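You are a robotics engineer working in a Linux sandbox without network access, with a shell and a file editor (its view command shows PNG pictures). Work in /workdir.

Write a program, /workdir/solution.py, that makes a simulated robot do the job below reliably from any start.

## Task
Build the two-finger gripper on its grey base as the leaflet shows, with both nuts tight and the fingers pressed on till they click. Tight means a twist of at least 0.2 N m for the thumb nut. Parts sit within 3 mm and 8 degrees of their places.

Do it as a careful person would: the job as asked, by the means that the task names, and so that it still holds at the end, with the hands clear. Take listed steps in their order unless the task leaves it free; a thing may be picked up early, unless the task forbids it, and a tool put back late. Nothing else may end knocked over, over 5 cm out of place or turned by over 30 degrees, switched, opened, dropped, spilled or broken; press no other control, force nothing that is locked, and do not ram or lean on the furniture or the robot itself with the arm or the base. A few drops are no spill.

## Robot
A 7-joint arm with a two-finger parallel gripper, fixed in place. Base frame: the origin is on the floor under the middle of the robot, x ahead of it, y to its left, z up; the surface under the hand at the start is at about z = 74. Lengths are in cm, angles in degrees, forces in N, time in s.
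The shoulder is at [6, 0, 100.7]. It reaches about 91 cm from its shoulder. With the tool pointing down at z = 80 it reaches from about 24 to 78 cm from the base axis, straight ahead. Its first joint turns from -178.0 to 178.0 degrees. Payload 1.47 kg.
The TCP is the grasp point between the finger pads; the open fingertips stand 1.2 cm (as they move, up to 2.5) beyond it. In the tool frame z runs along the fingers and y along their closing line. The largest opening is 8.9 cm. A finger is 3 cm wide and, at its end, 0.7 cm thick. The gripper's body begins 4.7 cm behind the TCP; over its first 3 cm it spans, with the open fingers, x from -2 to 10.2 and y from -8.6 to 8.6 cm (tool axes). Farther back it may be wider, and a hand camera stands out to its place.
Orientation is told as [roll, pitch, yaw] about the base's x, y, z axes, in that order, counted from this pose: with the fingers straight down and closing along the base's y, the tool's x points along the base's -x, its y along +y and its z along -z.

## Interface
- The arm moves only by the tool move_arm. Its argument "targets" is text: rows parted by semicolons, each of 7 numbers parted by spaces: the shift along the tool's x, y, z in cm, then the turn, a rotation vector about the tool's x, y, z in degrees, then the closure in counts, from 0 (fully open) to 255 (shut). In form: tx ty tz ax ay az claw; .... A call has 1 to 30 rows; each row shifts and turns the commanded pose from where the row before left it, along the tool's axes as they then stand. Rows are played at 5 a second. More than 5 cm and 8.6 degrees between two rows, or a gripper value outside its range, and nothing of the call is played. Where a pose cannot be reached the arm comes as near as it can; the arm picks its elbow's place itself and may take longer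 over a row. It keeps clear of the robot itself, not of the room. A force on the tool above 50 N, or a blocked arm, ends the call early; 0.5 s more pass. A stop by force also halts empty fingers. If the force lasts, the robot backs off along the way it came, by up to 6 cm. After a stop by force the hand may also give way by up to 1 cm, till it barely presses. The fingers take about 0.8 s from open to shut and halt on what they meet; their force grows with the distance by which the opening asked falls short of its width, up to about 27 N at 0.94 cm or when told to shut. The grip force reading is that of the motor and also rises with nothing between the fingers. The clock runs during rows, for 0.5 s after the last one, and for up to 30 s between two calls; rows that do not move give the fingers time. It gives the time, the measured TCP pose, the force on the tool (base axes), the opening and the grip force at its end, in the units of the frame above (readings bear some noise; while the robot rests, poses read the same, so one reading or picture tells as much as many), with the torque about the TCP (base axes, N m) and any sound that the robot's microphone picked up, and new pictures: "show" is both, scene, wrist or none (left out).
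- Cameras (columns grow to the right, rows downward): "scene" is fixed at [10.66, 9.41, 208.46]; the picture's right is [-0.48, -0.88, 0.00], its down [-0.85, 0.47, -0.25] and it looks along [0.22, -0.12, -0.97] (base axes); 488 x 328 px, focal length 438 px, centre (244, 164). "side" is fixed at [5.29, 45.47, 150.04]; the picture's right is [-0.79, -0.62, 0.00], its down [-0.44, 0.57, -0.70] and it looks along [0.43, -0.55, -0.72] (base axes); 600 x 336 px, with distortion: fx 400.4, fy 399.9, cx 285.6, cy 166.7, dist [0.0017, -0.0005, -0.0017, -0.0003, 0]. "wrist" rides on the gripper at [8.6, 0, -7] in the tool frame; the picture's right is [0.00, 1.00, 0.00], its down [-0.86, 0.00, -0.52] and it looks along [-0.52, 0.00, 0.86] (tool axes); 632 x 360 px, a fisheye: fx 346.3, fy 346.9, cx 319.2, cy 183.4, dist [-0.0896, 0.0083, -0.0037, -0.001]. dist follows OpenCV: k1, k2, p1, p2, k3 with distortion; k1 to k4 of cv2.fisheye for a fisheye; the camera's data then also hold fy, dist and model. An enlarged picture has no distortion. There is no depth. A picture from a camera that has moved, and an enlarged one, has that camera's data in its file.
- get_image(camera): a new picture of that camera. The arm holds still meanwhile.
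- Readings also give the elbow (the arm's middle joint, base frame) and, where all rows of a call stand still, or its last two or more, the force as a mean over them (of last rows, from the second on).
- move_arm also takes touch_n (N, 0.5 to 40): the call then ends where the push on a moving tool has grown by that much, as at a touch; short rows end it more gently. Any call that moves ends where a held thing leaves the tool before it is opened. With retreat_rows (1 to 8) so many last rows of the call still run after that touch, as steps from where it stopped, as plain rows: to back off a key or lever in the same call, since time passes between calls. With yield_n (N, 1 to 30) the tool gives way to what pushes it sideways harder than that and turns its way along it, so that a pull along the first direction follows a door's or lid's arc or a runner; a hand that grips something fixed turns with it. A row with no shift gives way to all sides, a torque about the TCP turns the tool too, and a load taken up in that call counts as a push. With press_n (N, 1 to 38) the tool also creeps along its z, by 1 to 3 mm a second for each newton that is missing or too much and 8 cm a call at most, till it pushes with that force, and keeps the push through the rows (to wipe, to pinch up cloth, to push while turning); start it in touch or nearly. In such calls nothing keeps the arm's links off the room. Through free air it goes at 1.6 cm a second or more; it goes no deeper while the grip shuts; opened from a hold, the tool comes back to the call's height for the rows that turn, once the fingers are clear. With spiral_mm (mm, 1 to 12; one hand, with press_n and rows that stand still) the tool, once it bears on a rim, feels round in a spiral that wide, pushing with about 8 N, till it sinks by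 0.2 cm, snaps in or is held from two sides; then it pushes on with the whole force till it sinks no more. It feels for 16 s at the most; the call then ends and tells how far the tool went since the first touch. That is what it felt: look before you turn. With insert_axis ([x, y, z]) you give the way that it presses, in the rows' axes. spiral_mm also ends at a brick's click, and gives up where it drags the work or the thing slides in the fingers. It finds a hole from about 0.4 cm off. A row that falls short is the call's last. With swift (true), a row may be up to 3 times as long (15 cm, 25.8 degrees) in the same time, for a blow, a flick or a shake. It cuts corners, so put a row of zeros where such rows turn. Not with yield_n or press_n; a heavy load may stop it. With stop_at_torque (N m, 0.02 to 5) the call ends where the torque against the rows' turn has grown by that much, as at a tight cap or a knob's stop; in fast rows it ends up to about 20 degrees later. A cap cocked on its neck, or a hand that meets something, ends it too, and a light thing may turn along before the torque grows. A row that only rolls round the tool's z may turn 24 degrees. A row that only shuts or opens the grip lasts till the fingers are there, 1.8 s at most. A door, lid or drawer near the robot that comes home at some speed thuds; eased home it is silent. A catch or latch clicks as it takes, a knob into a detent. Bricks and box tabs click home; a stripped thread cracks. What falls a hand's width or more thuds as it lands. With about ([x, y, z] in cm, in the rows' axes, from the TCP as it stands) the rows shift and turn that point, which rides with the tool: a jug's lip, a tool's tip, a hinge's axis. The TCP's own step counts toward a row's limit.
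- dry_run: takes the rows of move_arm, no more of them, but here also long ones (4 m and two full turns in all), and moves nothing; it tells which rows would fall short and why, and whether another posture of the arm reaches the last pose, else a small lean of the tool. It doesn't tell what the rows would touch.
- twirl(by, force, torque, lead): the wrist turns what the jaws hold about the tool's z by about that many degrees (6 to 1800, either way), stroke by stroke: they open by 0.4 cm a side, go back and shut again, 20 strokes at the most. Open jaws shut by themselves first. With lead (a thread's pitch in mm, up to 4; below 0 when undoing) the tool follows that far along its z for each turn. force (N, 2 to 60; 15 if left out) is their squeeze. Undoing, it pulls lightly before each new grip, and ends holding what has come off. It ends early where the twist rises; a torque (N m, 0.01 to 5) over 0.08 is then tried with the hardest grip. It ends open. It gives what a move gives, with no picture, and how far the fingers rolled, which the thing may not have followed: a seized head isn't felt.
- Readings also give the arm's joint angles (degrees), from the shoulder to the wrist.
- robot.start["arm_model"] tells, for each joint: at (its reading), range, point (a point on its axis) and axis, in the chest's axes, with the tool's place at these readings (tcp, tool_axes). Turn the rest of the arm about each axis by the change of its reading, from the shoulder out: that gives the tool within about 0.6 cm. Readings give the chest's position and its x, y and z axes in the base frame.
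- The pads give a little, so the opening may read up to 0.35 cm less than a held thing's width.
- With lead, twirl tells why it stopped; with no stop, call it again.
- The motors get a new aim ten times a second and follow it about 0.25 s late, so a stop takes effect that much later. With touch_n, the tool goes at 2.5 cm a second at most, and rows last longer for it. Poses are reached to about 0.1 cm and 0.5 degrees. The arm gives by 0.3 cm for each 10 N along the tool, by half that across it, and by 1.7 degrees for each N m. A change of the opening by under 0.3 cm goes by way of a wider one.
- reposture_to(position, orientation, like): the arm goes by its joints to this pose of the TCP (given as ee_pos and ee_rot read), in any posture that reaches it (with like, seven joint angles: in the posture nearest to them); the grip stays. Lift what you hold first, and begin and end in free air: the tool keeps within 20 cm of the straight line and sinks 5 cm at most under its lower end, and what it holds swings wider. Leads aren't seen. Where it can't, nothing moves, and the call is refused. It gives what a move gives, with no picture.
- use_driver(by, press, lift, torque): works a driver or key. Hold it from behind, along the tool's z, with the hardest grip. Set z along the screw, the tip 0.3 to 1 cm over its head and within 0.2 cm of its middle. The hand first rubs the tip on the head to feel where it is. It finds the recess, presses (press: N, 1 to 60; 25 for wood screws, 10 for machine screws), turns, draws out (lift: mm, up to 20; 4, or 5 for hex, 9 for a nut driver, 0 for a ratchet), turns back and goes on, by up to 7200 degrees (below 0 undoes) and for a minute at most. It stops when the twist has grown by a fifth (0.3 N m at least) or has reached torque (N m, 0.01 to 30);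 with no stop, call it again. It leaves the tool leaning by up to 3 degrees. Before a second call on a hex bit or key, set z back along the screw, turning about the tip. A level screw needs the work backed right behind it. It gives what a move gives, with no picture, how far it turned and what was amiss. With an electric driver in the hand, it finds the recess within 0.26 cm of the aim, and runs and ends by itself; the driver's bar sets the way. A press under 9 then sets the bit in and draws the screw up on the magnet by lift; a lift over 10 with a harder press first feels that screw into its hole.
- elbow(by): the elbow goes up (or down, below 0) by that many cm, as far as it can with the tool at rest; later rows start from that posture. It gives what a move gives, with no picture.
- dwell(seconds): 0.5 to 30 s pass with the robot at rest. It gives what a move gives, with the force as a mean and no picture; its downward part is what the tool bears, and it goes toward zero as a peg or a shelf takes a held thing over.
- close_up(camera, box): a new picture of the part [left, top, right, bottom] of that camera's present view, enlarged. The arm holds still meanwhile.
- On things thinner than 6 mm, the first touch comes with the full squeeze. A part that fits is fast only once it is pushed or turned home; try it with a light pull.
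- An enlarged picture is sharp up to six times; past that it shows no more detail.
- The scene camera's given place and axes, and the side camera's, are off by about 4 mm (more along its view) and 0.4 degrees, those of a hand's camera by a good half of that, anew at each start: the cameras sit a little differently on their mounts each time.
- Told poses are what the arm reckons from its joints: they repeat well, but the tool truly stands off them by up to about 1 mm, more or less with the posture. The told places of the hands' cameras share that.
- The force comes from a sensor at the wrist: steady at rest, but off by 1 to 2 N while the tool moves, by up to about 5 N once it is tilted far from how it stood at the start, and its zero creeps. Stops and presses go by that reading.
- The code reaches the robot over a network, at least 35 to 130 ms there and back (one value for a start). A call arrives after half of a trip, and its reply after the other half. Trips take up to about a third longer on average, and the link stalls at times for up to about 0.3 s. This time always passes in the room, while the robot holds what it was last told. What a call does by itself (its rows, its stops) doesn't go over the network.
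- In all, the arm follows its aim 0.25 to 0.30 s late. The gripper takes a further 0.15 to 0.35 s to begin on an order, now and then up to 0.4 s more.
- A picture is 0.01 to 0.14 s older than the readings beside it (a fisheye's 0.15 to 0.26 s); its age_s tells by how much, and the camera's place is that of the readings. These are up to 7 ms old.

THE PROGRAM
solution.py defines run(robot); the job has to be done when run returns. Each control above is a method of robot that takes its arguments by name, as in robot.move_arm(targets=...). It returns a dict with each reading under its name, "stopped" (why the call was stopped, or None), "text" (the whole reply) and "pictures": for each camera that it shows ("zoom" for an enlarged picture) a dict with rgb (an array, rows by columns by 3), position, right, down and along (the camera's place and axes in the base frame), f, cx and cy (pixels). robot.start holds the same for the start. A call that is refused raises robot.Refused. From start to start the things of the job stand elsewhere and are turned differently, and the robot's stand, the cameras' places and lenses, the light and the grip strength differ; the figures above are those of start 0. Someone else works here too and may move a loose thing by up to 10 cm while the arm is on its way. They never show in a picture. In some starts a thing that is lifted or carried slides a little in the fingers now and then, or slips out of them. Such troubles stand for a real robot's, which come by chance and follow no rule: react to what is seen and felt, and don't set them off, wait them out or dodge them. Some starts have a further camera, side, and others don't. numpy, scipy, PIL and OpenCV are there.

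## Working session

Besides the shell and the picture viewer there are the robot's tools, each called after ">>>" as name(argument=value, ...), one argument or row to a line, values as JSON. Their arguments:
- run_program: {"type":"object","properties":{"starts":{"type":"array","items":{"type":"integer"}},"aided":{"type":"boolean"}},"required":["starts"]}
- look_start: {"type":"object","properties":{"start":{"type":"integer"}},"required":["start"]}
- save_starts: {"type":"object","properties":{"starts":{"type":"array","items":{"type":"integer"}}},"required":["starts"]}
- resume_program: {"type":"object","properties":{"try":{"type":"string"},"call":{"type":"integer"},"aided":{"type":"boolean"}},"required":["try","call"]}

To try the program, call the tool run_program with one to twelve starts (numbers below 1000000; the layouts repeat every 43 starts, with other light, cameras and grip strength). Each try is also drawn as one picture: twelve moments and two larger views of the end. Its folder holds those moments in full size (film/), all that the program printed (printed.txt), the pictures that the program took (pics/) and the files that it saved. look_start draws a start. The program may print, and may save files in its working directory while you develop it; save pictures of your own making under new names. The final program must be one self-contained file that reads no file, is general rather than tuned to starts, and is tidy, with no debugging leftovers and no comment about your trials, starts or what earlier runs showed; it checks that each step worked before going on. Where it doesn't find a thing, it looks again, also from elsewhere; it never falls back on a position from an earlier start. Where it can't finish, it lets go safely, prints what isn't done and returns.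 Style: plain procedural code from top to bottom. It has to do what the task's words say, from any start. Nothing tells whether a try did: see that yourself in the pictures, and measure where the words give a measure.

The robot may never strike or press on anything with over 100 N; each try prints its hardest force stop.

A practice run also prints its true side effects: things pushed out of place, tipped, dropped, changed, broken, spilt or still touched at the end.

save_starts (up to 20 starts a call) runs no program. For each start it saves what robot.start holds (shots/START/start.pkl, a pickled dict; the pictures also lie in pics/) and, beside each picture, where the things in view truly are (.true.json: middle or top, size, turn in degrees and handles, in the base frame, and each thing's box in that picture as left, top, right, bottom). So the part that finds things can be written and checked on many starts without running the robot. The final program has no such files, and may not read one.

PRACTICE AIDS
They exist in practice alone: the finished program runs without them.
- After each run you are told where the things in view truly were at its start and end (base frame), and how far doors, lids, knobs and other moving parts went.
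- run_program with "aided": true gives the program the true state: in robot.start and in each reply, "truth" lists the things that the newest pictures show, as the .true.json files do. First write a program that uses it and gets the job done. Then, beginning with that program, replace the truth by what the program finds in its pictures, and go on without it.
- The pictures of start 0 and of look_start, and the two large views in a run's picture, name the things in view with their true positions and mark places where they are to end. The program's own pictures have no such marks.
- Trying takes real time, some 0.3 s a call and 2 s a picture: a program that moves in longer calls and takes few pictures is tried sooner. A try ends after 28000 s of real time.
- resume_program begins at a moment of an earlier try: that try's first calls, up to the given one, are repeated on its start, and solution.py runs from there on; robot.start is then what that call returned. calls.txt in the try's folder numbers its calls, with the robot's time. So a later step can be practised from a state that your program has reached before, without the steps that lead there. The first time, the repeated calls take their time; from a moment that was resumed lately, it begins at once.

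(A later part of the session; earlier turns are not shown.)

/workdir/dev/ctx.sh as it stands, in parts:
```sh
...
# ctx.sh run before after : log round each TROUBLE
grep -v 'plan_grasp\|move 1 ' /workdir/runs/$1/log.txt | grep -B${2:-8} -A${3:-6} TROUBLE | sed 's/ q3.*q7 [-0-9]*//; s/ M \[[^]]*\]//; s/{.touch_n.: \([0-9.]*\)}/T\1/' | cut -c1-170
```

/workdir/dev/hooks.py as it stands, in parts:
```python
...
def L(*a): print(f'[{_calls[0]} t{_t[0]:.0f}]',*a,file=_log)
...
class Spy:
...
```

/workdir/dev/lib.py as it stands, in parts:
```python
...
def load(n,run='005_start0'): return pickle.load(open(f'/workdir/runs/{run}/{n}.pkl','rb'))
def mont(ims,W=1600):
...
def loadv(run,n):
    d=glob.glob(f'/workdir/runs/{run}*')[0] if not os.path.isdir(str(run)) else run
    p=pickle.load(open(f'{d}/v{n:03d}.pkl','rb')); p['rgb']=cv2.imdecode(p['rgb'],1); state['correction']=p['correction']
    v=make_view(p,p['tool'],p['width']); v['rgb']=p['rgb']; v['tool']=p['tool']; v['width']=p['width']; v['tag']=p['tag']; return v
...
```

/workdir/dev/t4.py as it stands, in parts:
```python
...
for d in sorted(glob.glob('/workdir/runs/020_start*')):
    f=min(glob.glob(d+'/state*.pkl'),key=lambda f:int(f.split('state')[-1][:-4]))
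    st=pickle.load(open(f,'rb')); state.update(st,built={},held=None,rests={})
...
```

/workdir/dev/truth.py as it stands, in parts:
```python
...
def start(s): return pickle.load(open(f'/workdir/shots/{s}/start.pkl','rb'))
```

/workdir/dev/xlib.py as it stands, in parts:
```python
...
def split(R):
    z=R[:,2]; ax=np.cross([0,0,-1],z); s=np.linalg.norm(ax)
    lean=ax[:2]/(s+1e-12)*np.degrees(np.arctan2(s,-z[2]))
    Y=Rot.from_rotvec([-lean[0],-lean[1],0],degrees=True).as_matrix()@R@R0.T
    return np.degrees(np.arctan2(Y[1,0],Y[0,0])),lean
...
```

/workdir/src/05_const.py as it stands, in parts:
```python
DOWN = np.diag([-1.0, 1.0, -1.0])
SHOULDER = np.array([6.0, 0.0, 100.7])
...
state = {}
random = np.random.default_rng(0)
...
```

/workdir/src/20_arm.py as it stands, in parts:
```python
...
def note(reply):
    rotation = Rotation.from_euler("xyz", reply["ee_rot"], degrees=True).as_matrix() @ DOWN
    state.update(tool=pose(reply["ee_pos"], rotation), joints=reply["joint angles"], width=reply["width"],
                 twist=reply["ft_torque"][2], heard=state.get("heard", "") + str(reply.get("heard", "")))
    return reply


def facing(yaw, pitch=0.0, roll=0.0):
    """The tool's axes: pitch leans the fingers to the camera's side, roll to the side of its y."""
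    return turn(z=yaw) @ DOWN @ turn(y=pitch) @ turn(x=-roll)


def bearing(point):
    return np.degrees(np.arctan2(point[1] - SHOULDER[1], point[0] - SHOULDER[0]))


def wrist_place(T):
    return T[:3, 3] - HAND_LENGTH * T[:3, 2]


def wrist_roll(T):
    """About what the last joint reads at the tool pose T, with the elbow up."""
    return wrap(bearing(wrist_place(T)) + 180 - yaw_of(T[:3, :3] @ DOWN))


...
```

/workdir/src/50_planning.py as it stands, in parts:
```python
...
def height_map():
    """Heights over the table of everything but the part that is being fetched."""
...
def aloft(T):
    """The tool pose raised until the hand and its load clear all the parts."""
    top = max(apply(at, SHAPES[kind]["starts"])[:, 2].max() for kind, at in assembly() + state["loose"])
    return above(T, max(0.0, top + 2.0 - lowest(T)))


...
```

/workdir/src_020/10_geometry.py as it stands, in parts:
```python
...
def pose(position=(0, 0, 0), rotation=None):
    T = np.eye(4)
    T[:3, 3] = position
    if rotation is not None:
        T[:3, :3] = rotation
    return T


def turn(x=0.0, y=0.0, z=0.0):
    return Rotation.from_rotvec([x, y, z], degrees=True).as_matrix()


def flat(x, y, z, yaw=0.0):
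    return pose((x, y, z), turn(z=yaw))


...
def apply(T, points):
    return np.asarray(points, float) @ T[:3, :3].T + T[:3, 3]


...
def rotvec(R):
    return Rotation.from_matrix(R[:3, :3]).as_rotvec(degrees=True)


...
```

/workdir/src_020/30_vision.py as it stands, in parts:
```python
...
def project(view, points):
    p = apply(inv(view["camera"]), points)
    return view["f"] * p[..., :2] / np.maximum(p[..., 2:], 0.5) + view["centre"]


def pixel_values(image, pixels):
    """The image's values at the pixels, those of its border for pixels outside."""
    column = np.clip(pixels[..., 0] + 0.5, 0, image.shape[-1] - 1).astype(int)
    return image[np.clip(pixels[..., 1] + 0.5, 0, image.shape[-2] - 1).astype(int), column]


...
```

View /tmp/a.png

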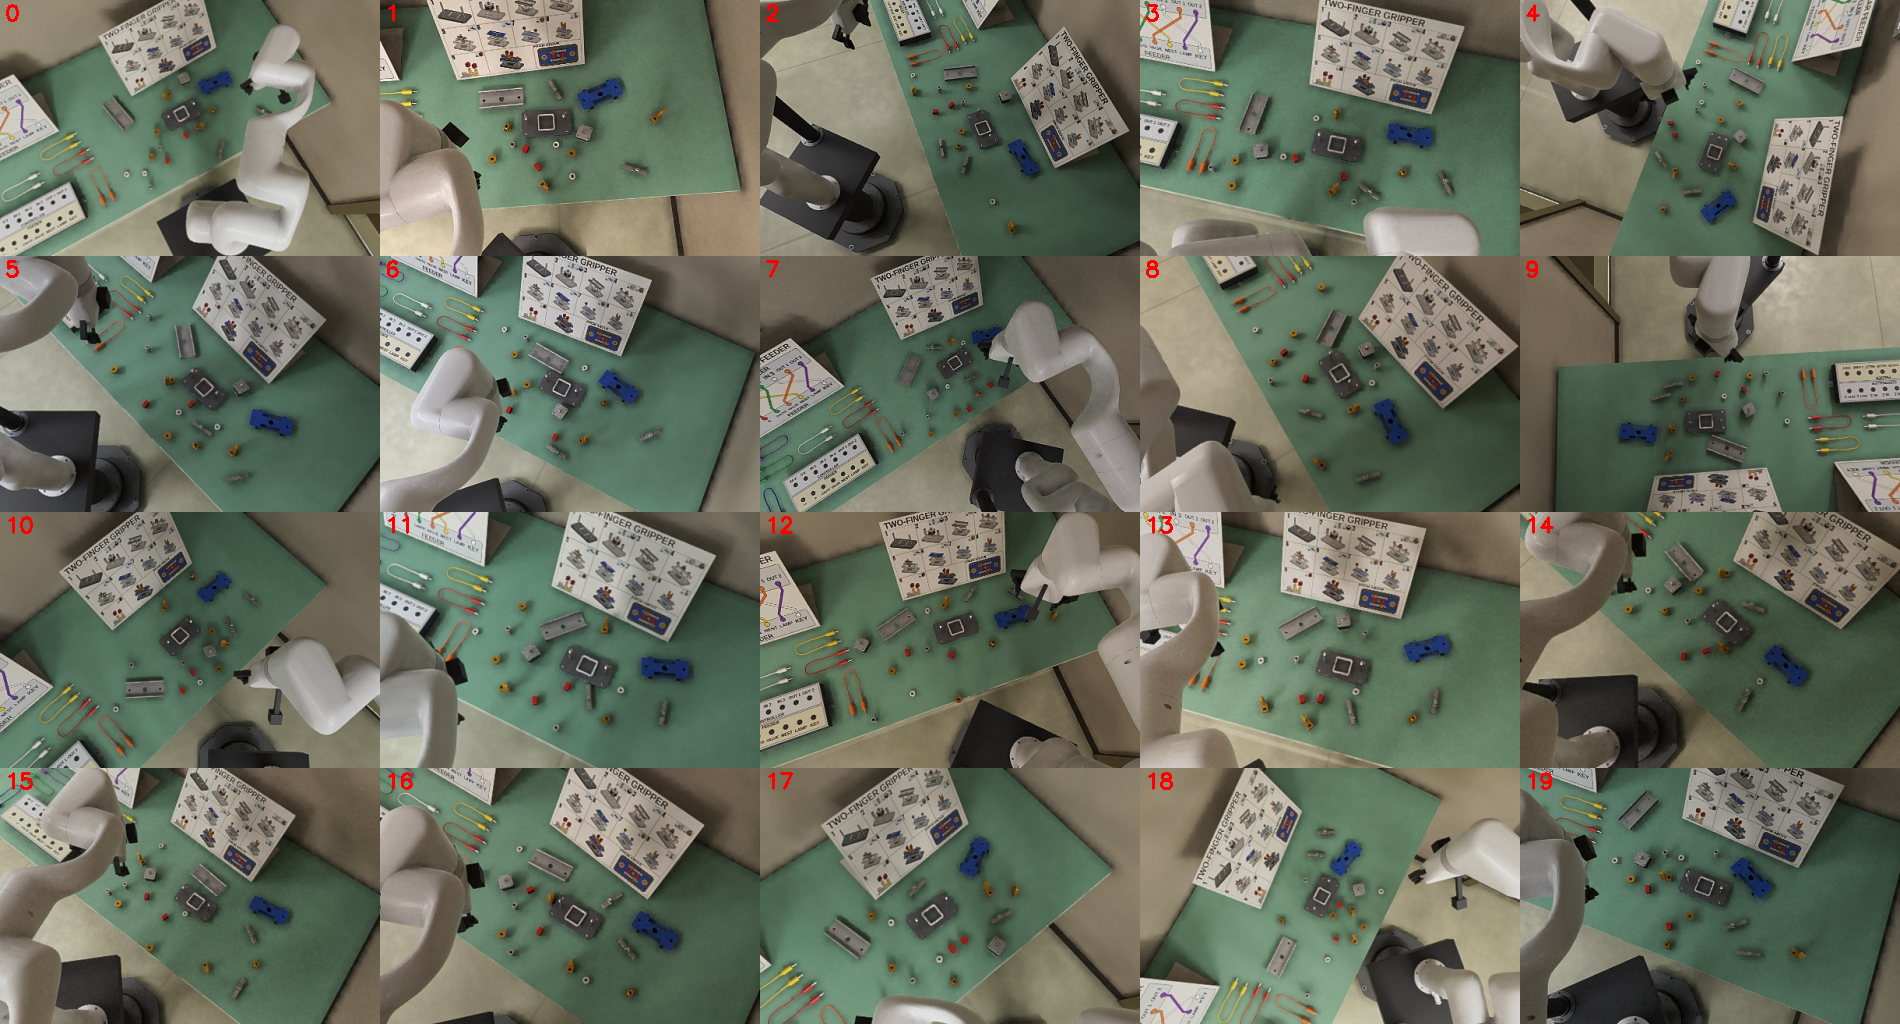

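```bash
cd /workdir; ls runs/025_start13 | grep -v '^v[0-9]' | head -40; sed -n '115,121p' runs/025_start13/calls.txt | cut -c1-400; grep -n "^\[11[6-9] \|^\[12[0-1] " runs/025_start13/log.txt | cut -c1-420
```

```text
calls.txt
film
film.png
fits.pkl
log.txt
pics
printed.txt
solution.py
state101.pkl
state117.pkl
state161.pkl
state177.pkl
state193.pkl
state209.pkl
state225.pkl
state258.pkl
state276.pkl
state340.pkl
state355.pkl
state419.pkl
state436.pkl
state457.pkl
state504.pkl
state51.pkl
state521.pkl
state68.pkl
state85.pkl
trouble118.pkl
115 188.0 s move_arm
116 189.6 s move_arm
117 189.6 s close_up
118 191.9 s reposture_to
119 193.5 s move_arm
120 195.1 s move_arm
121 196.5 s reposture_to
178:[116 t190]   . move 5  0.04 0.01 12.56 F [0.11, 0.12, 0.05] M [-0.01, 0.04, 0.0] w 6.64 g 0.2 q3 -28 q7 72 
179:[117 t190]    fit case v 33 0.67 [ 0.01 -0.05  0.03] [0.  0.  0.2]
180:[117 t190]    fit case v 33 0.67 [-0.04 -0.    0.02] [0. 0. 0.]
181:[117 t190] TRUTH case [0.1  0.07 5.63] yaw -180.0 tilt 0 [78.7, 80.4]
182:[117 t190] take roller
183:[117 t190] plan_grasp roller
184:[117 t190]    -> 5.84 -7.55 3.27 | 29.7 29.7 -86.4 1.86 [0.  0.  0.2] False lean 38 stretch 29.6 danger 5
185:[118 t192]   . repo   8.49 -1.69 8.33 F [4.0, 6.6, -1.1] M [-0.05, -0.01, -0.18] w 6.77 g 2.3 q3 16 q7 47 stops so far: 1, the hardest at 63 N / stopped: the force on the tool passed its limit at 63 N (the readings are from after the stop)
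186:[118 t192] TROUBLE the arm doesn't get there
187:[118 t192] TRUTH case [0.1  0.07 5.63] yaw -180.0 tilt 0 [78.7, 80.4]
188:[119 t194]   . move 5  8.78 -1.99 12.91 F [0.02, -0.06, -0.19] M [0.01, 0.01, 0.0] w 6.68 g 0.1 q3 18 q7 43 stops so far: 1, the hardest at 63 N
189:[119 t194] find_again roller
190:[120 t195]   . move 2  8.78 -1.99 12.90 F [0.14, 0.02, -0.22] M [0.02, 0.02, 0.01] w 8.87 g 0.1 q3 18 q7 43 stops so far: 1, the hardest at 63 N
191:[121 t196]   . repo   7.72 -6.09 21.86 F [-0.3, 0.1, -0.2] M [-0.01, -0.06, 0.0] w 8.87 g 0.1 q3 -3 q7 68 stops so far: 1, the hardest at 63 N
```

```bash
cd /workdir/dev; cat > fk.py <<'E'
exec(open('/workdir/dev/lib.py').read())
def arm(start):
    S0=pickle.load(open(f'/workdir/shots/{start}/start.pkl','rb')); return S0['arm_model'],S0
def make_fk(AM,S0):
    chest=pose(S0['chest position'],np.array(S0['chest axes']).T)
    def fk(q):
        T=chest
        for a,at,p,ax in zip(q,AM['at'],AM['point'],AM['axis']):
            R=turn(*(np.array(ax)*(a-at))); T=T@pose(np.array(p)-R@p,R)
        return T@pose(AM['tcp'],np.array(AM['tool_axes']).T)
    return fk
def ik(fk,goal,q0,q3=None):
    def e(q):
        T=fk(q); return np.r_[T[:3,3]-goal[:3,3],rotvec(inv(T)@goal)*.3,(q[2]-q3)*.3 if q3 is not None else (q-q0)*1e-3]
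    return least_squares(e,np.array(q0,float)).x
if __name__=='__main__':
    AM,S0=arm(13); fk=make_fk(AM,S0)
    st=pickle.load(open('/workdir/runs/025_start13/state117.pkl','rb')); state.update(st)
    B=st['base']; print(st['joints'],fk(st['joints'])[:3,3],st['tool'][:3,3])
    goal=B@pose((5.84,-7.55,3.27),turn(29.7,29.7,-86.4))@pose(rotation=DOWN); goal=aloft(goal)
    q=st['joints']; like=[bearing(wrist_place(goal)), q[1], 0, q[3], 0, q[5], wrist_roll(goal)]
    print(pickle.load(open('/workdir/runs/025_start13/trouble118.pkl','rb'))['joints'])
    for q3 in (None,0,20,40):
        g=ik(fk,goal,like,q3); print(q3,g.round(0))
        for t in np.linspace(0,1,7): print('   ',apply(inv(B),fk(np.array(q)*(1-t)+g*t)[:3,3]).round(1))
E
python fk.py
```

```text
[62.2, 24.4, -28.3, 105.7, 14.1, 53.2, 72.5] [50.06106624 33.27961205 86.41374247] [50.11 33.26 86.41]
[11.7, 20.4, 16.3, 122.5, -14.3, 23.7, 47.4]
None [126. -16. -98. 151.  10. -10. -33.]
    [-0.1  0.  12.5]
    [ 2.3  0.5 16.6]
    [ 4.4  0.2 19.8]
    [ 6.1 -0.8 21.3]
    [ 7.1 -2.5 20.6]
    [ 7.2 -4.6 17.7]
    [ 5.8 -7.6 12.9]
0 [  35.    3.   -0.  140.   92.    6. -101.]
    [-0.1  0.  12.5]
    [-1.9  1.  12.6]
    [-2.3  1.5 13.4]
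    [-1.3  1.3 14.1]
    [ 0.7 -0.1 14.4]
    [ 3.3 -3.1 14. ]
    [ 5.8 -7.5 12.9]
20 [  15.    3.   20.  140.   92.    5. -101.]
    [-0.1  0.  12.5]
    [-2.   0.9 12.3]
    [-2.5  1.6 13. ]
    [-1.5  1.4 13.9]
    [ 0.5 -0.  14.3]
    [ 3.2 -3.  14. ]
    [ 5.8 -7.6 12.9]
40 [ -27.   14.   40.  133. -109.  -13.   77.]
    [-0.1  0.  12.5]
    [ 8.3 -0.5 11.4]
    [13.4 -0.3 11.4]
    [15.1  0.1 12.2]
    [13.9 -0.3 13. ]
    [10.4 -2.6 13.4]
    [ 5.8 -7.5 12.9]
```

```bash
cd /workdir/dev; cat > /tmp/t.py <<'E'
__name__='x'
exec(open('/workdir/dev/fk.py').read())
AM,S0=arm(13); fk=make_fk(AM,S0)
st=pickle.load(open('/workdir/runs/025_start13/state117.pkl','rb')); state.update(st)
B=st['base']; q=np.array(st['joints']); q1=np.array(pickle.load(open('/workdir/runs/025_start13/trouble118.pkl','rb'))['joints'])
goal=B@pose((5.84,-7.55,3.27),turn(29.7,29.7,-86.4))@pose(rotation=DOWN); goal=aloft(goal)
for k in np.arange(0,3,.15):
    T=fk(q+(q1-q)*k); print(round(k,2),(q+(q1-q)*k).round(0),apply(inv(B),T[:3,3]).round(1),norm(rotvec(inv(T)@goal)).round(1))
E
python /tmp/t.py; cd ..; cat runs/025_start*/log.txt | grep repo | sed 's/.*q3 \([-0-9]*\) .*/\1/' | python -c "
import sys,numpy as np
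a=np.array([float(x) for x in sys.stdin if x.strip().lstrip('-').isdigit()]); print(len(a),np.percentile(abs(a),[10,50,75,90,97,100]))"
```

```text
0.0 [ 62.  24. -28. 106.  14.  53.  72.] [-0.1  0.  12.5] 95.9
0.15 [ 55.  24. -22. 108.  10.  49.  69.] [ 2.2 -0.5 11. ] 91.2
0.3 [ 47.  23. -15. 111.   6.  44.  65.] [ 4.  -1.   9.7] 86.1
0.45 [ 39.  23.  -8. 113.   1.  40.  61.] [ 5.5 -1.3  8.8] 80.6
0.6 [ 32.  22.  -2. 116.  -3.  36.  57.] [ 6.7 -1.5  8.3] 74.7
0.75 [ 24.  21.   5. 118.  -7.  31.  54.] [ 7.5 -1.7  8. ] 68.4
0.9 [ 17.  21.  12. 121. -11.  27.  50.] [ 8.1 -1.7  8.1] 61.8
1.05 [  9.  20.  19. 123. -16.  22.  46.] [ 8.4 -1.6  8.5] 54.8
1.2 [  2.  20.  25. 126. -20.  18.  42.] [ 8.5 -1.5  9.3] 47.6
1.35 [ -6.  19.  32. 128. -24.  13.  39.] [ 8.4 -1.4 10.3] 40.2
1.5 [-14.  18.  39. 131. -28.   9.  35.] [ 8.  -1.3 11.5] 32.5
1.65 [-21.  18.  45. 133. -33.   5.  31.] [ 7.4 -1.4 12.9] 24.7
1.8 [-29.  17.  52. 136. -37.   0.  27.] [ 6.5 -1.5 14.3] 17.0
1.95 [-36.  17.  59. 138. -41.  -4.  24.] [ 5.5 -1.8 15.9] 9.7
2.1 [-44.  16.  65. 141. -46.  -9.  20.] [ 4.2 -2.4 17.4] 5.9
2.25 [-51.  15.  72. 144. -50. -13.  16.] [ 2.7 -3.1 18.8] 10.7
2.4 [-59.  15.  79. 146. -54. -18.  12.] [ 1.  -4.1 20. ] 18.3
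2.55 [-67.  14.  85. 149. -58. -22.   8.] [-0.9 -5.3 21.1] 26.3
2.7 [-74.  14.  92. 151. -63. -26.   5.] [-2.9 -6.7 21.9] 34.3
2.85 [-82.  13.  99. 154. -67. -31.   1.] [-5.  -8.4 22.4] 42.3
586 [ 1.    5.   14.   26.5  41.45 66.  ]
```

```bash
cd /workdir; cat > dev/x6.py <<'E'
def run(robot):
    robot=Spy(robot); note(robot.start); state.update(robot=robot,claw=0,aim=state['tool'],held=None)
    AM=robot.start['arm_model']; chest=pose(robot.start['chest position'],np.array(robot.start['chest axes']).T)
    def fk(q):
        T=chest
        for a,at,p,ax in zip(q,AM['at'],AM['point'],AM['axis']):
            R=turn(*(np.array(ax)*(a-at))); T=T@pose(np.array(p)-R@p,R)
        return T@pose(AM['tcp'],np.array(AM['tool_axes']).T)
    def ik(goal,q0):
        def e(q):
            T=fk(q); return np.r_[T[:3,3]-goal[:3,3],rotvec(inv(T)@goal)*.3,q[2]*.01,q[4]*.003]
        return least_squares(e,np.array(q0,float)).x
    rg=np.random.default_rng(1)
    for i in range(24):
        b=rg.uniform(10,60); r=rg.uniform(40,62); goal=pose(apply(flat(6,0,100,b),(r,0,0)),facing(b+180+rg.uniform(-110,110),rg.choice([0,0,0,20,38])))
        like=ik(goal,[bearing(wrist_place(goal)),10,0,110,0,70,wrist_roll(goal)])
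        angles = Rotation.from_matrix(goal[:3, :3] @ DOWN).as_euler("xyz", degrees=True)
        try: r=note(robot.reposture_to(position=goal[:3, 3].tolist(), orientation=angles.tolist(), like=like.tolist()))
        except robot.Refused as e: continue
        L('like',like.round(0),'got',np.round(r['joint angles']),norm(fk(r['joint angles'])[:3,3]-state['tool'][:3,3]).round(2))
        if i==0: L(r['text'])
E
./build.sh dev x6.py; cat build.sh
```

```text
1529 solution.py
#!/bin/bash
# build.sh            -> final ; build.sh dev [extra.py] -> with hooks
cd /workdir; cat src/*.py > solution.py
if [ "$1" = dev ]; then cat dev/hooks.py >> solution.py; shift; for f in "$@"; do cat dev/$f >> solution.py; done; fi
python -m py_compile solution.py && wc -l solution.py
```

>>> run_program(
  starts=[13],
  aided=true,
)

```text
start 13: the program ran to its end; ended at 80 s after 24 calls; force stops 0; side effects: none; picture: runs/026_start13/film.png
truly, at the start (base frame, cm): gear motor middle [58.0, 46.1, 76.8], turned -111.0 degrees; gear case middle [46.1, 53.1, 74.9], turned -177.0 degrees; brass pinion middle [59.5, 9.3, 75.1], turned 10.0 degrees; slotted cover middle [76.4, 25.1, 75.4], turned -15.0 degrees; spacer tube middle [61.7, 38.7, 75.8], turned -44.0 degrees; guide roller middle [49.6, 24.3, 74.6], turned -29.0 degrees; toothed slide middle [45.1, 19.8, 75.6], turned 71.0 degrees; finger sleeve middle [39.2, 27.5, 75.2], turned -48.0 degrees; spacer tube middle [38.8, 41.7, 75.8], turned 166.0 degrees; guide roller middle [29.2, 47.6, 74.6], turned 47.0 degrees; toothed slide middle [68.2, 10.1, 75.6], turned 44.0 degrees; finger sleeve middle [34.4, 30.2, 75.2], turned -15.0 degrees; thumb nut middle [23.5, 48.8, 75.2], turned 164.0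 degrees; gripper finger middle [32.5, 23.2, 77.1], turned -170.0 degrees; thumb nut middle [28.0, 55.9, 75.2], turned 53.0 degrees; gripper finger middle [23.9, 33.8, 77.1], turned 162.0 degrees
truly, at the end (base frame, cm): gear motor middle [58.0, 46.1, 76.8], turned -111.0 degrees; gear case middle [46.1, 53.1, 74.9], turned -177.0 degrees; brass pinion middle [59.5, 9.3, 75.1], turned 10.0 degrees; slotted cover middle [76.4, 25.1, 75.4], turned -15.0 degrees; spacer tube middle [61.7, 38.7, 75.8], turned -44.0 degrees; guide roller middle [49.6, 24.3, 74.6], turned -29.0 degrees; toothed slide middle [45.1, 19.8, 75.6], turned 71.0 degrees; finger sleeve middle [39.2, 27.5, 75.2], turned -48.0 degrees; spacer tube middle [38.8, 41.7, 75.8], turned 166.0 degrees; guide roller middle [29.2, 47.6, 74.6], turned 47.0 degrees; toothed slide middle [68.2, 10.1, 75.6], turned 44.0 degrees; finger sleeve middle [34.4, 30.2, 75.2], turned -15.0 degrees; thumb nut middle [23.5, 48.8, 75.2], turned 164.0 degrees; gripper finger middle [32.5, 23.2, 77.1], turned -170.0 degrees; thumb nut middle [28.0, 55.9, 75.2], turned 53.0 degrees; gripper finger middle [23.9, 33.8, 77.1], turned 162.0 degrees
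```

```bash
cd /workdir; grep -v "  \. " runs/026_start13/log.txt | cut -c1-200
```

```text
[1 t5] like [ 50.  26.  -1.  84. -39.  75. 103.] got [ 51.  26.  -2.  84. -38.  75. 103.] 0.05
[1 t5] t: 4.9
ee_pos: [55.53, 35.44, 100.0]
ee_rot: [-0.1, 38.0, 137.3]
wrist_force: [-0.2, 0.1, 0.2]
ft_torque: [0.0, -0.01, 0.01]
width: 8.87
grip_force: 0.0
joint angles: [50.7, 25.5, -2.5, 84.4, -38.5, 74.8, 103.2]
elbow: [17.21, 13.31, 124.88]
chest position: [-0.03, -0.0, 100.7]
chest axes: [[1.0, 0.0, 0.0], [0.0, 1.0, 0.0], [0.0, 0.0, 1.0]]
[2 t10] like [  10.    1.    0.  117.   42.   67. -106.] got [  10.    1.    0.  117.   42.   67. -106.] 0.06
[3 t15] like [ 46.  22.  -1.  88. -32.  91. 124.] got [ 46.  22.  -1.  88. -32.  91. 124.] 0.05
[4 t20] like [ 29.  -6.  -0. 121.  22.  60. -82.] got [ 27.  -6.   2. 121.  22.  60. -82.] 0.09
[5 t24] like [ 25.   5.   0. 106.   0.  69.  80.] got [ 23.   4.   2. 106.  -0.  69.  81.] 0.05
[6 t27] like [ 20.  -3.  -0. 115.   0.  68. -55.] got [ 19.  -3.   1. 115.   0.  68. -55.] 0.06
[7 t29] like [  15.   12.    0.   97.   18.   80. -119.] got [  14.   12.    2.   97.   18.   80. -118.] 0.07
[8 t34] like [ 56.  -4.   0. 125. -46.  48.  88.] got [ 55.  -4.   2. 125. -46.  48.  88.] 0.07
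[9 t36] like [18. 29.  0. 73.  0. 79. -4.] got [16. 29.  2. 73. -1. 78. -3.] 0.03
[10 t38] like [ 41.  19.   0.  87.   0.  74. -25.] got [ 40.  19.   1.  88.  -0.  74. -25.] 0.03
[11 t40] like [ 57. -36.  -1. 160.  11.  19. -16.] got [ 56. -36.  -0. 160.  12.  19. -17.] 0.03
[12 t43] like [ 13.  13.   0.  96.   0.  72. -78.] got [ 14.  13.  -1.  96.   0.  72. -78.] 0.06
[13 t45] like [ 40.  -3.  -0. 115.   0.  68. -75.] got [ 27.  -4.  12. 115.   1.  68. -76.] 0.07
[14 t49] like [36. 18.  0. 89.  0. 73. 77.] got [36. 18. -0. 89.  0. 74. 77.] 0.1
[15 t53] like [ 38.   7.   1. 110.  43.  60. -98.] got [ 33.   7.   6. 110.  43.  60. -97.] 0.05
[16 t58] like [ 50.  -6.  -0. 118.   0.  68.  92.] got [ 46.  -6.   4. 118.   0.  68.  92.] 0.03
[17 t62] like [ 53.  23.   0.  81.   0.  76. -83.] got [ 49.  23.   5.  81.  -2.  76. -82.] 0.08
[18 t64] like [ 24. -14.  -0. 126.   0.  68. -32.] got [ 24. -14.  -0. 126.  -0.  68. -32.] 0.03
[19 t66] like [46. 22.  0. 83.  0. 75. 48.] got [45. 22.  1. 83. -0. 75. 48.] 0.03
[20 t70] like [  42.   20.    0.   85.    0.   74. -102.] got [  40.   20.    2.   85.   -0.   75. -102.] 0.04
[21 t72] like [   9.    7.    0.  105.   21.   72. -103.] got [  10.    7.   -1.  105.   21.   72. -103.] 0.07
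[22 t75] like [ 39. -13.  -0. 126.   0.  68. -38.] got [ 38. -14.   1. 126.   0.  68. -39.] 0.08
[23 t76] like [ 56.  21.   0.  84.   0.  75. -85.] got [ 54.  21.   2.  84.  -1.  75. -84.] 0.03
[24 t80] like [ 29.  13.  -0.  99. -21.  63.  79.] got [ 29.  12.   0.  99. -21.  63.  79.] 0.03
```

```bash
cd /workdir/dev; cat > /tmp/t.py <<'E'
exec(open('/workdir/dev/lib.py').read())
ims=[]
for d in sorted(glob.glob('/workdir/runs/025_*')):
    f=min(glob.glob(d+'/state*.pkl'),key=lambda f:int(f.split('state')[-1][:-4])); state.update(pickle.load(open(f,'rb')))
    h=height_map(); im=cv2.applyColorMap(np.uint8(np.clip(np.sqrt(h)*45,0,255)),cv2.COLORMAP_JET); im[(h==0)&state['table']]=(60,130,60); im[(h==0)&~state['table']]=(90,90,90)
    im=im[::-1].copy(); cv2.putText(im,d[-7:]+' '+str(apply(inv(state['base']),SHOULDER).round(0)[:2]),(5,310),0,.6,(255,255,255),1); ims.append(im)
cv2.imwrite('/tmp/a.png',mont(ims,1920))
E
python /tmp/t.py
```

```text
(no output)
```

View /tmp/a.png

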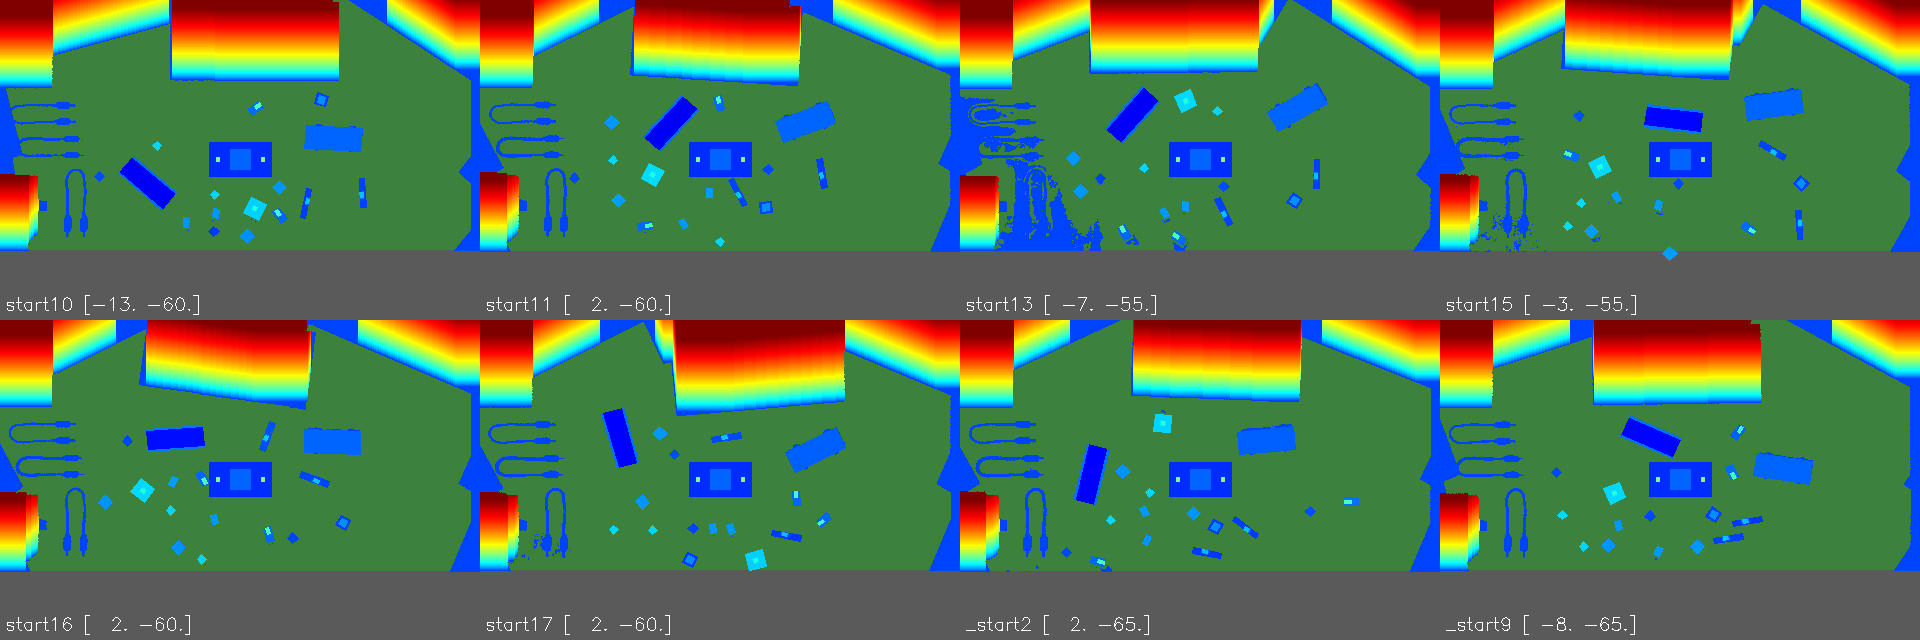

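```bash
cd /workdir/dev; cat > /tmp/t.py <<'E'
exec(open('/workdir/dev/lib.py').read())
for d in sorted(glob.glob('/workdir/runs/02[05]_*')):
    out=[];gr=[]
    for n in range(10,18):
        p=pickle.load(open(f'{d}/v{n:03d}.pkl','rb')); rgb=cv2.imdecode(p['rgb'],1)
        s=np.log(cv2.GaussianBlur(rgb.astype(np.float32),(0,0),1.2)+5); r,b=s[...,0]-s[...,1],s[...,2]-s[...,1]
        m=(r<-0.12)&(s[...,1]>np.median(s[...,1])-.6)&(b<0.1)&(b>-.5)
        out.append((*np.percentile(r[m],[3,50,97]),*np.percentile(b[m],[3,50,97]),np.exp(np.median(s[...,1][m]))))
    v=loadv(d,2); st=pickle.load(open(f'{d}/v010.pkl','rb'))['st']; px=project(v,apply(st['base'],[(x,y,.95) for x in(-4,-3.5,3.5,4) for y in(-3,-2,2,3)]))
    s=np.log(cv2.GaussianBlur(v['rgb'].astype(np.float32),(0,0),1.2)+5); g=[np.median(pixel_values(s[...,i]-s[...,1],px)) for i in(0,2)]
    o=np.array(out); print(d[-11:],'r',o[:,1].round(2),'b',o[:,4].round(2),'hi',o[:,2].max().round(2),'grey',np.round(g,2),int(o[:,6].mean()))
E
python /tmp/t.py
```

```text
/020_start0 r [-0.24 -0.24 -0.22 -0.22 -0.22 -0.22 -0.23 -0.24] b [-0.23 -0.23 -0.18 -0.19 -0.19 -0.19 -0.22 -0.23] hi -0.16 grey [ 0.06 -0.11] 143
/020_start1 r [-0.24 -0.24 -0.24 -0.24 -0.26 -0.26 -0.26 -0.26] b [-0.16 -0.16 -0.17 -0.16 -0.2  -0.2  -0.21 -0.2 ] hi -0.19 grey [ 0.03 -0.02] 143
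/020_start2 r [-0.21 -0.2  -0.21 -0.21 -0.2  -0.2  -0.2  -0.2 ] b [-0.23 -0.2  -0.21 -0.21 -0.21 -0.24 -0.23 -0.24] hi -0.15 grey [ 0.08 -0.03] 120
/020_start4 r [-0.25 -0.25 -0.26 -0.26 -0.27 -0.27 -0.27 -0.27] b [-0.17 -0.18 -0.19 -0.19 -0.22 -0.22 -0.23 -0.22] hi -0.2 grey [ 0.02 -0.04] 138
/020_start5 r [-0.23 -0.23 -0.24 -0.24 -0.25 -0.25 -0.26 -0.25] b [-0.13 -0.13 -0.15 -0.15 -0.17 -0.18 -0.18 -0.17] hi -0.19 grey [0.03 0.  ] 165
/020_start6 r [-0.24 -0.24 -0.24 -0.24 -0.26 -0.26 -0.27 -0.26] b [-0.14 -0.14 -0.14 -0.14 -0.18 -0.18 -0.19 -0.18] hi -0.2 grey [0.01 0.01] 151
/020_start7 r [-0.29 -0.3  -0.3  -0.29 -0.3  -0.31 -0.31 -0.31] b [-0.13 -0.13 -0.14 -0.14 -0.17 -0.17 -0.18 -0.17] hi -0.24 grey [-0.02  0.02] 126
/020_start8 r [-0.21 -0.21 -0.21 -0.21 -0.23 -0.23 -0.23 -0.23] b [-0.17 -0.17 -0.18 -0.17 -0.22 -0.22 -0.23 -0.23] hi -0.17 grey [ 0.05 -0.02] 143
025_start10 r [-0.25 -0.26 -0.26 -0.26 -0.27 -0.27 -0.27 -0.27] b [-0.16 -0.17 -0.18 -0.18 -0.19 -0.2  -0.21 -0.19] hi -0.21 grey [ 0.02 -0.03] 137
025_start11 r [-0.25 -0.26 -0.26 -0.26 -0.27 -0.28 -0.28 -0.27] b [-0.14 -0.14 -0.14 -0.14 -0.18 -0.18 -0.19 -0.18] hi -0.21 grey [0.   0.02] 133
025_start13 r [-0.17 -0.17 -0.18 -0.17 -0.18 -0.18 -0.18 -0.18] b [-0.2  -0.2  -0.21 -0.21 -0.23 -0.23 -0.24 -0.22] hi -0.13 grey [ 0.08 -0.08] 184
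025_start15 r [-0.2  -0.2  -0.2  -0.2  -0.21 -0.22 -0.22 -0.21] b [-0.16 -0.16 -0.17 -0.17 -0.21 -0.21 -0.21 -0.2 ] hi -0.16 grey [ 0.06 -0.03] 141
025_start16 r [-0.24 -0.24 -0.25 -0.25 -0.26 -0.26 -0.27 -0.26] b [-0.15 -0.15 -0.16 -0.16 -0.2  -0.2  -0.21 -0.2 ] hi -0.2 grey [0.02 0.  ] 136
025_start17 r [-0.18 -0.18 -0.19 -0.18 -0.19 -0.19 -0.2  -0.2 ] b [-0.21 -0.21 -0.22 -0.22 -0.26 -0.26 -0.26 -0.26] hi -0.14 grey [ 0.08 -0.06] 144
/025_start2 r [-0.21 -0.2  -0.21 -0.21 -0.2  -0.2  -0.2  -0.2 ] b [-0.23 -0.2  -0.21 -0.21 -0.21 -0.24 -0.23 -0.24] hi -0.15 grey [ 0.08 -0.04] 120
/025_start9 r [-0.24 -0.24 -0.25 -0.24 -0.25 -0.25 -0.25 -0.25] b [-0.15 -0.16 -0.17 -0.17 -0.2  -0.2  -0.21 -0.2 ] hi -0.19 grey [ 0.03 -0.02] 130
```

```bash
cd /workdir; awk '/take cover/{p=1} /take nut/{p=0} p' runs/025_start15/log.txt | grep -v 'plan_grasp\|move 1 ' | sed 's/ q3.*q7 [-0-9]*//; s/ M \[[^]]*\]//; s/{.touch_n.: \([0-9.]*\)}/T\1/' | cut -c1-150 | grep -v "repo\|inspect_seat\|None" | head -90
```

```text
[229 t394] take cover
[229 t394]    -> 23.78 11.03 3.05 | -0.0 -0.0 -172.1 0.385 [ 0.   2.7 -0.7] False lean 0 stretch 63.2 danger 2
[231 t399]   . move 2  23.78 11.04 13.01 F [0.24, -0.2, 0.2] w 0.88 g 0.0 
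[232 t399]    search cover v 61 [0.79, 0.09, 0.08] [ 0.08 -0.03  0.01]
[232 t399]    -> 23.86 11.06 3.06 | -0.0 -0.0 -172.0 0.385 [ 0.   2.7 -0.7] False lean 0 stretch 63.3 danger 2
[232 t399] reach_for cover
[233 t404]   . move 10 T6 23.86 11.00 5.25 F [0.36, -0.18, 0.37] w 0.88 g 0.1 
[234 t406]   . move 10 T5 23.89 11.03 3.41 F [0.2, -0.4, 0.8] w 0.88 g 0.1 stopped in row 9: touch
[234 t406] TROUBLE the fingers meet something on the way to the cover
[234 t406] TRUTH slide [ 1.3  -1.58  6.83] yaw 180.0 tilt 0 [79.2, 82.4]
[234 t406] TRUTH slide [-1.31  1.89  6.83] yaw -1.0 tilt 0 [79.2, 82.4]
[235 t408]   . move 7  23.88 10.92 12.98 F [0.19, -0.25, 0.51] w 0.88 g 0.1 
[235 t408] find_again cover
[236 t410]   . move 2  23.88 10.91 12.99 F [0.29, -0.23, 0.23] w 8.84 g 0.1 
[243 t416]    search cover tilt 0 2 views [0.89, 0.24, 0.24, 0.17] [23.5 13.7  1.1]
[243 t416]    search cover tilt 0 2 views [0.94, 0.31, 0.31, 0.16] [23.5 13.7  1.4]
[243 t416] TRUTH slide [ 1.3  -1.58  6.83] yaw 180.0 tilt 0 [79.2, 82.4]
[243 t416] TRUTH slide [-1.31  1.89  6.83] yaw -1.0 tilt 0 [79.2, 82.4]
[243 t416] take cover
[243 t416]    -> 23.83 11.03 3.02 | -0.0 -0.0 -172.1 0.385 [ 0.   2.7 -0.7] False lean 0 stretch 63.3 danger 2
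[245 t423]   . move 2  23.85 11.05 12.94 F [0.35, -0.1, 0.13] w 0.72 g 0.0 
[246 t423]    search cover v 64 [0.79, 0.08, 0.08] [0.08 0.   0.01]
[246 t423]    -> 23.88 11.09 3.03 | -0.0 -0.0 -172.1 0.385 [ 0.   2.7 -0.7] False lean 0 stretch 63.3 danger 2
[246 t423] reach_for cover
[247 t428]   . move 10 T6 23.87 11.10 5.14 F [0.37, -0.08, 0.19] w 0.72 g 0.0 
[248 t430]   . move 10 T5 23.91 11.22 3.38 F [-1.18, -0.77, 4.68] w 0.68 g 0.0 stopped in row 10: touch
[248 t430] TROUBLE the fingers meet something on the way to the cover
[248 t430] TRUTH slide [ 1.3  -1.58  6.83] yaw 180.0 tilt 0 [79.2, 82.4]
[248 t430] TRUTH slide [-1.31  1.89  6.83] yaw -1.0 tilt 0 [79.2, 82.4]
[249 t432]   . move 7  23.74 10.90 12.98 F [0.13, -0.19, 0.25] w 0.72 g 0.0 
[249 t432] find_again cover
[250 t434]   . move 2  23.74 10.90 12.97 F [0.32, -0.2, 0.08] w 8.88 g 0.1 
[259 t443]    search cover tilt 0 3 views [0.89, 0.24, 0.24, 0.15] [23.5 13.8  1.1]
[259 t443]    search cover tilt 0 3 views [0.94, 0.32, 0.31, 0.16] [23.5 13.8  1.4]
[259 t443] TRUTH slide [ 1.3  -1.58  6.83] yaw 180.0 tilt 0 [79.2, 82.4]
[259 t443] TRUTH slide [-1.31  1.89  6.83] yaw -1.0 tilt 0 [79.2, 82.4]
[259 t443] take cover
[259 t443]    -> 23.85 11.12 3.03 | -0.0 -0.0 -172.1 0.385 [ 0.   2.7 -0.7] False lean 0 stretch 63.4 danger 2
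[261 t451]   . move 2  23.79 11.02 13.02 F [0.41, -0.15, 0.11] w 0.8 g 0.1 
[262 t451]    search cover v 68 [0.79, 0.1, 0.08] [ 0.1  -0.01 -0.01]
[262 t451]    -> 23.93 11.19 3.02 | -0.0 -0.0 -172.0 0.385 [ 0.   2.7 -0.7] False lean 0 stretch 63.4 danger 2
[262 t451] reach_for cover
[263 t456]   . move 10 T6 23.93 11.16 5.17 F [0.34, -0.13, 0.06] w 0.8 g 0.1 
[264 t459]   . move 10 T5 24.00 11.27 3.38 F [-0.99, -0.86, 4.36] w 0.76 g 0.1 stopped in row 10: touch
[264 t459] TROUBLE the fingers meet something on the way to the cover
[264 t459] TRUTH slide [ 1.3  -1.58  6.83] yaw 180.0 tilt 0 [79.2, 82.4]
[264 t459] TRUTH slide [-1.31  1.89  6.83] yaw -1.0 tilt 0 [79.2, 82.4]
[265 t461]   . move 7  23.84 10.93 12.94 F [0.13, -0.27, 0.29] w 0.8 g 0.1 
[265 t461] find_again cover
[266 t463]   . move 2  23.85 10.92 12.93 F [0.33, -0.1, 0.06] w 8.88 g 0.1 
[275 t472]    search cover tilt 0 3 views [0.86, 0.24, 0.23, 0.15] [23.5 13.9  1.1]
[275 t472]    search cover tilt 0 3 views [0.92, 0.31, 0.31, 0.15] [23.5 13.9  1.5]
[275 t472] TRUTH slide [ 1.3  -1.58  6.83] yaw 180.0 tilt 0 [79.2, 82.4]
[275 t472] TRUTH slide [-1.31  1.89  6.83] yaw -1.0 tilt 0 [79.2, 82.4]
[275 t472] take cover
[275 t472]    -> 23.90 11.25 3.05 | -0.0 -0.0 -172.0 0.385 [ 0.   2.7 -0.7] False lean 0 stretch 63.5 danger 2
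[277 t480]   . move 2  23.78 11.01 12.99 F [0.33, -0.1, 0.23] w 0.76 g 0.1 
[278 t480]    search cover v 72 [0.82, 0.09, 0.08] [ 0.06 -0.01 -0.01]
[278 t480]    -> 23.96 11.28 3.04 | -0.0 -0.0 -172.0 0.385 [ 0.   2.7 -0.7] False lean 0 stretch 63.5 danger 3
[278 t480] reach_for cover
[279 t485]   . move 10 T6 23.93 11.19 5.14 F [0.4, -0.06, 0.3] w 0.76 g 0.1 
[280 t487]   . move 10 T5 23.97 11.33 3.38 F [-1.09, -0.77, 4.97] w 0.76 g 0.0 stopped in row 10: touch
[280 t487] TROUBLE the fingers meet something on the way to the cover
[280 t487] TRUTH slide [ 1.3  -1.58  6.83] yaw 180.0 tilt 0 [79.2, 82.4]
[280 t487] TRUTH slide [-1.31  1.89  6.83] yaw -1.0 tilt 0 [79.2, 82.4]
[281 t489]   . move 7  23.76 10.93 12.95 F [0.27, -0.18, 0.47] w 0.76 g 0.0 
[281 t489] find_again cover
[282 t491]   . move 2  23.76 10.93 12.96 F [0.4, -0.08, 0.22] w 8.88 g 0.0 
[291 t500]    search cover tilt 0 3 views [0.87, 0.24, 0.23, 0.16] [23.6 14.   1.1]
[291 t500]    search cover tilt 0 3 views [0.93, 0.31, 0.31, 0.17] [23.6 14.   1.4]
[291 t500] TRUTH slide [ 1.3  -1.58  6.83] yaw 180.0 tilt 0 [79.2, 82.4]
[291 t500] TRUTH slide [-1.31  1.89  6.83] yaw -1.0 tilt 0 [79.2, 82.4]
[291 t500] take cover
[291 t500]    -> 23.93 11.35 3.03 | -0.0 -0.0 -172.0 0.385 [ 0.   2.7 -0.7] False lean 0 stretch 63.6 danger 3
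[293 t508]   . move 2  23.77 10.99 12.98 F [0.39, -0.02, 0.36] w 0.8 g 0.0 
[294 t508]    search cover v 76 [0.81, 0.09, 0.08] [ 0.1  -0.02  0.02]
[294 t508]    -> 24.02 11.40 3.05 | -0.0 -0.0 -172.0 0.385 [ 0.   2.7 -0.7] False lean 0 stretch 63.7 danger 3
[294 t508] reach_for cover
[295 t513]   . move 10 T6 24.03 11.43 5.22 F [0.33, -0.07, 0.31] w 0.8 g 0.0 
[296 t515]   . move 10 T5 24.07 11.45 3.38 F [-0.8, -0.57, 3.66] w 0.8 g 0.0 
[297 t515]    fit cover v 77 0.68 [ 0.05  0.02 -0.03] [ 0.6 -0.2  0. ]
[298 t517]   . move 2  24.03 11.46 3.35 F [0.21, -0.43, 3.76] w 0.36 g 24.9 
[299 t518]   . move 2  24.04 11.45 3.35 F [1.29, 0.27, 3.7] w 0.36 g 24.5 
[299 t518] put_down
[299 t518] plan_put_down
[299 t518]    -> 26.38 -3.18 2.54 | 0.1 0.1 -117.0 lean 0 part tilt 0 danger 0
[300 t520]   . move 7  23.91 11.01 12.97 F [0.3, -0.15, -0.16] w 0.36 g 24.7 
[302 t527]   . move 11 T5 26.38 -3.18 4.05 F [0.42, -0.03, -0.35] w 0.36 g 24.4 
[303 t530]   . move 15 T3 26.39 -3.11 2.54 F [0.0, -0.4, 0.6] w 0.36 g 24.4 stopped in row 12: touch
[304 t531]   . move 2  26.40 -3.11 2.57 F [0.46, -0.18, 0.62] w 0.8 g 0.1 
```

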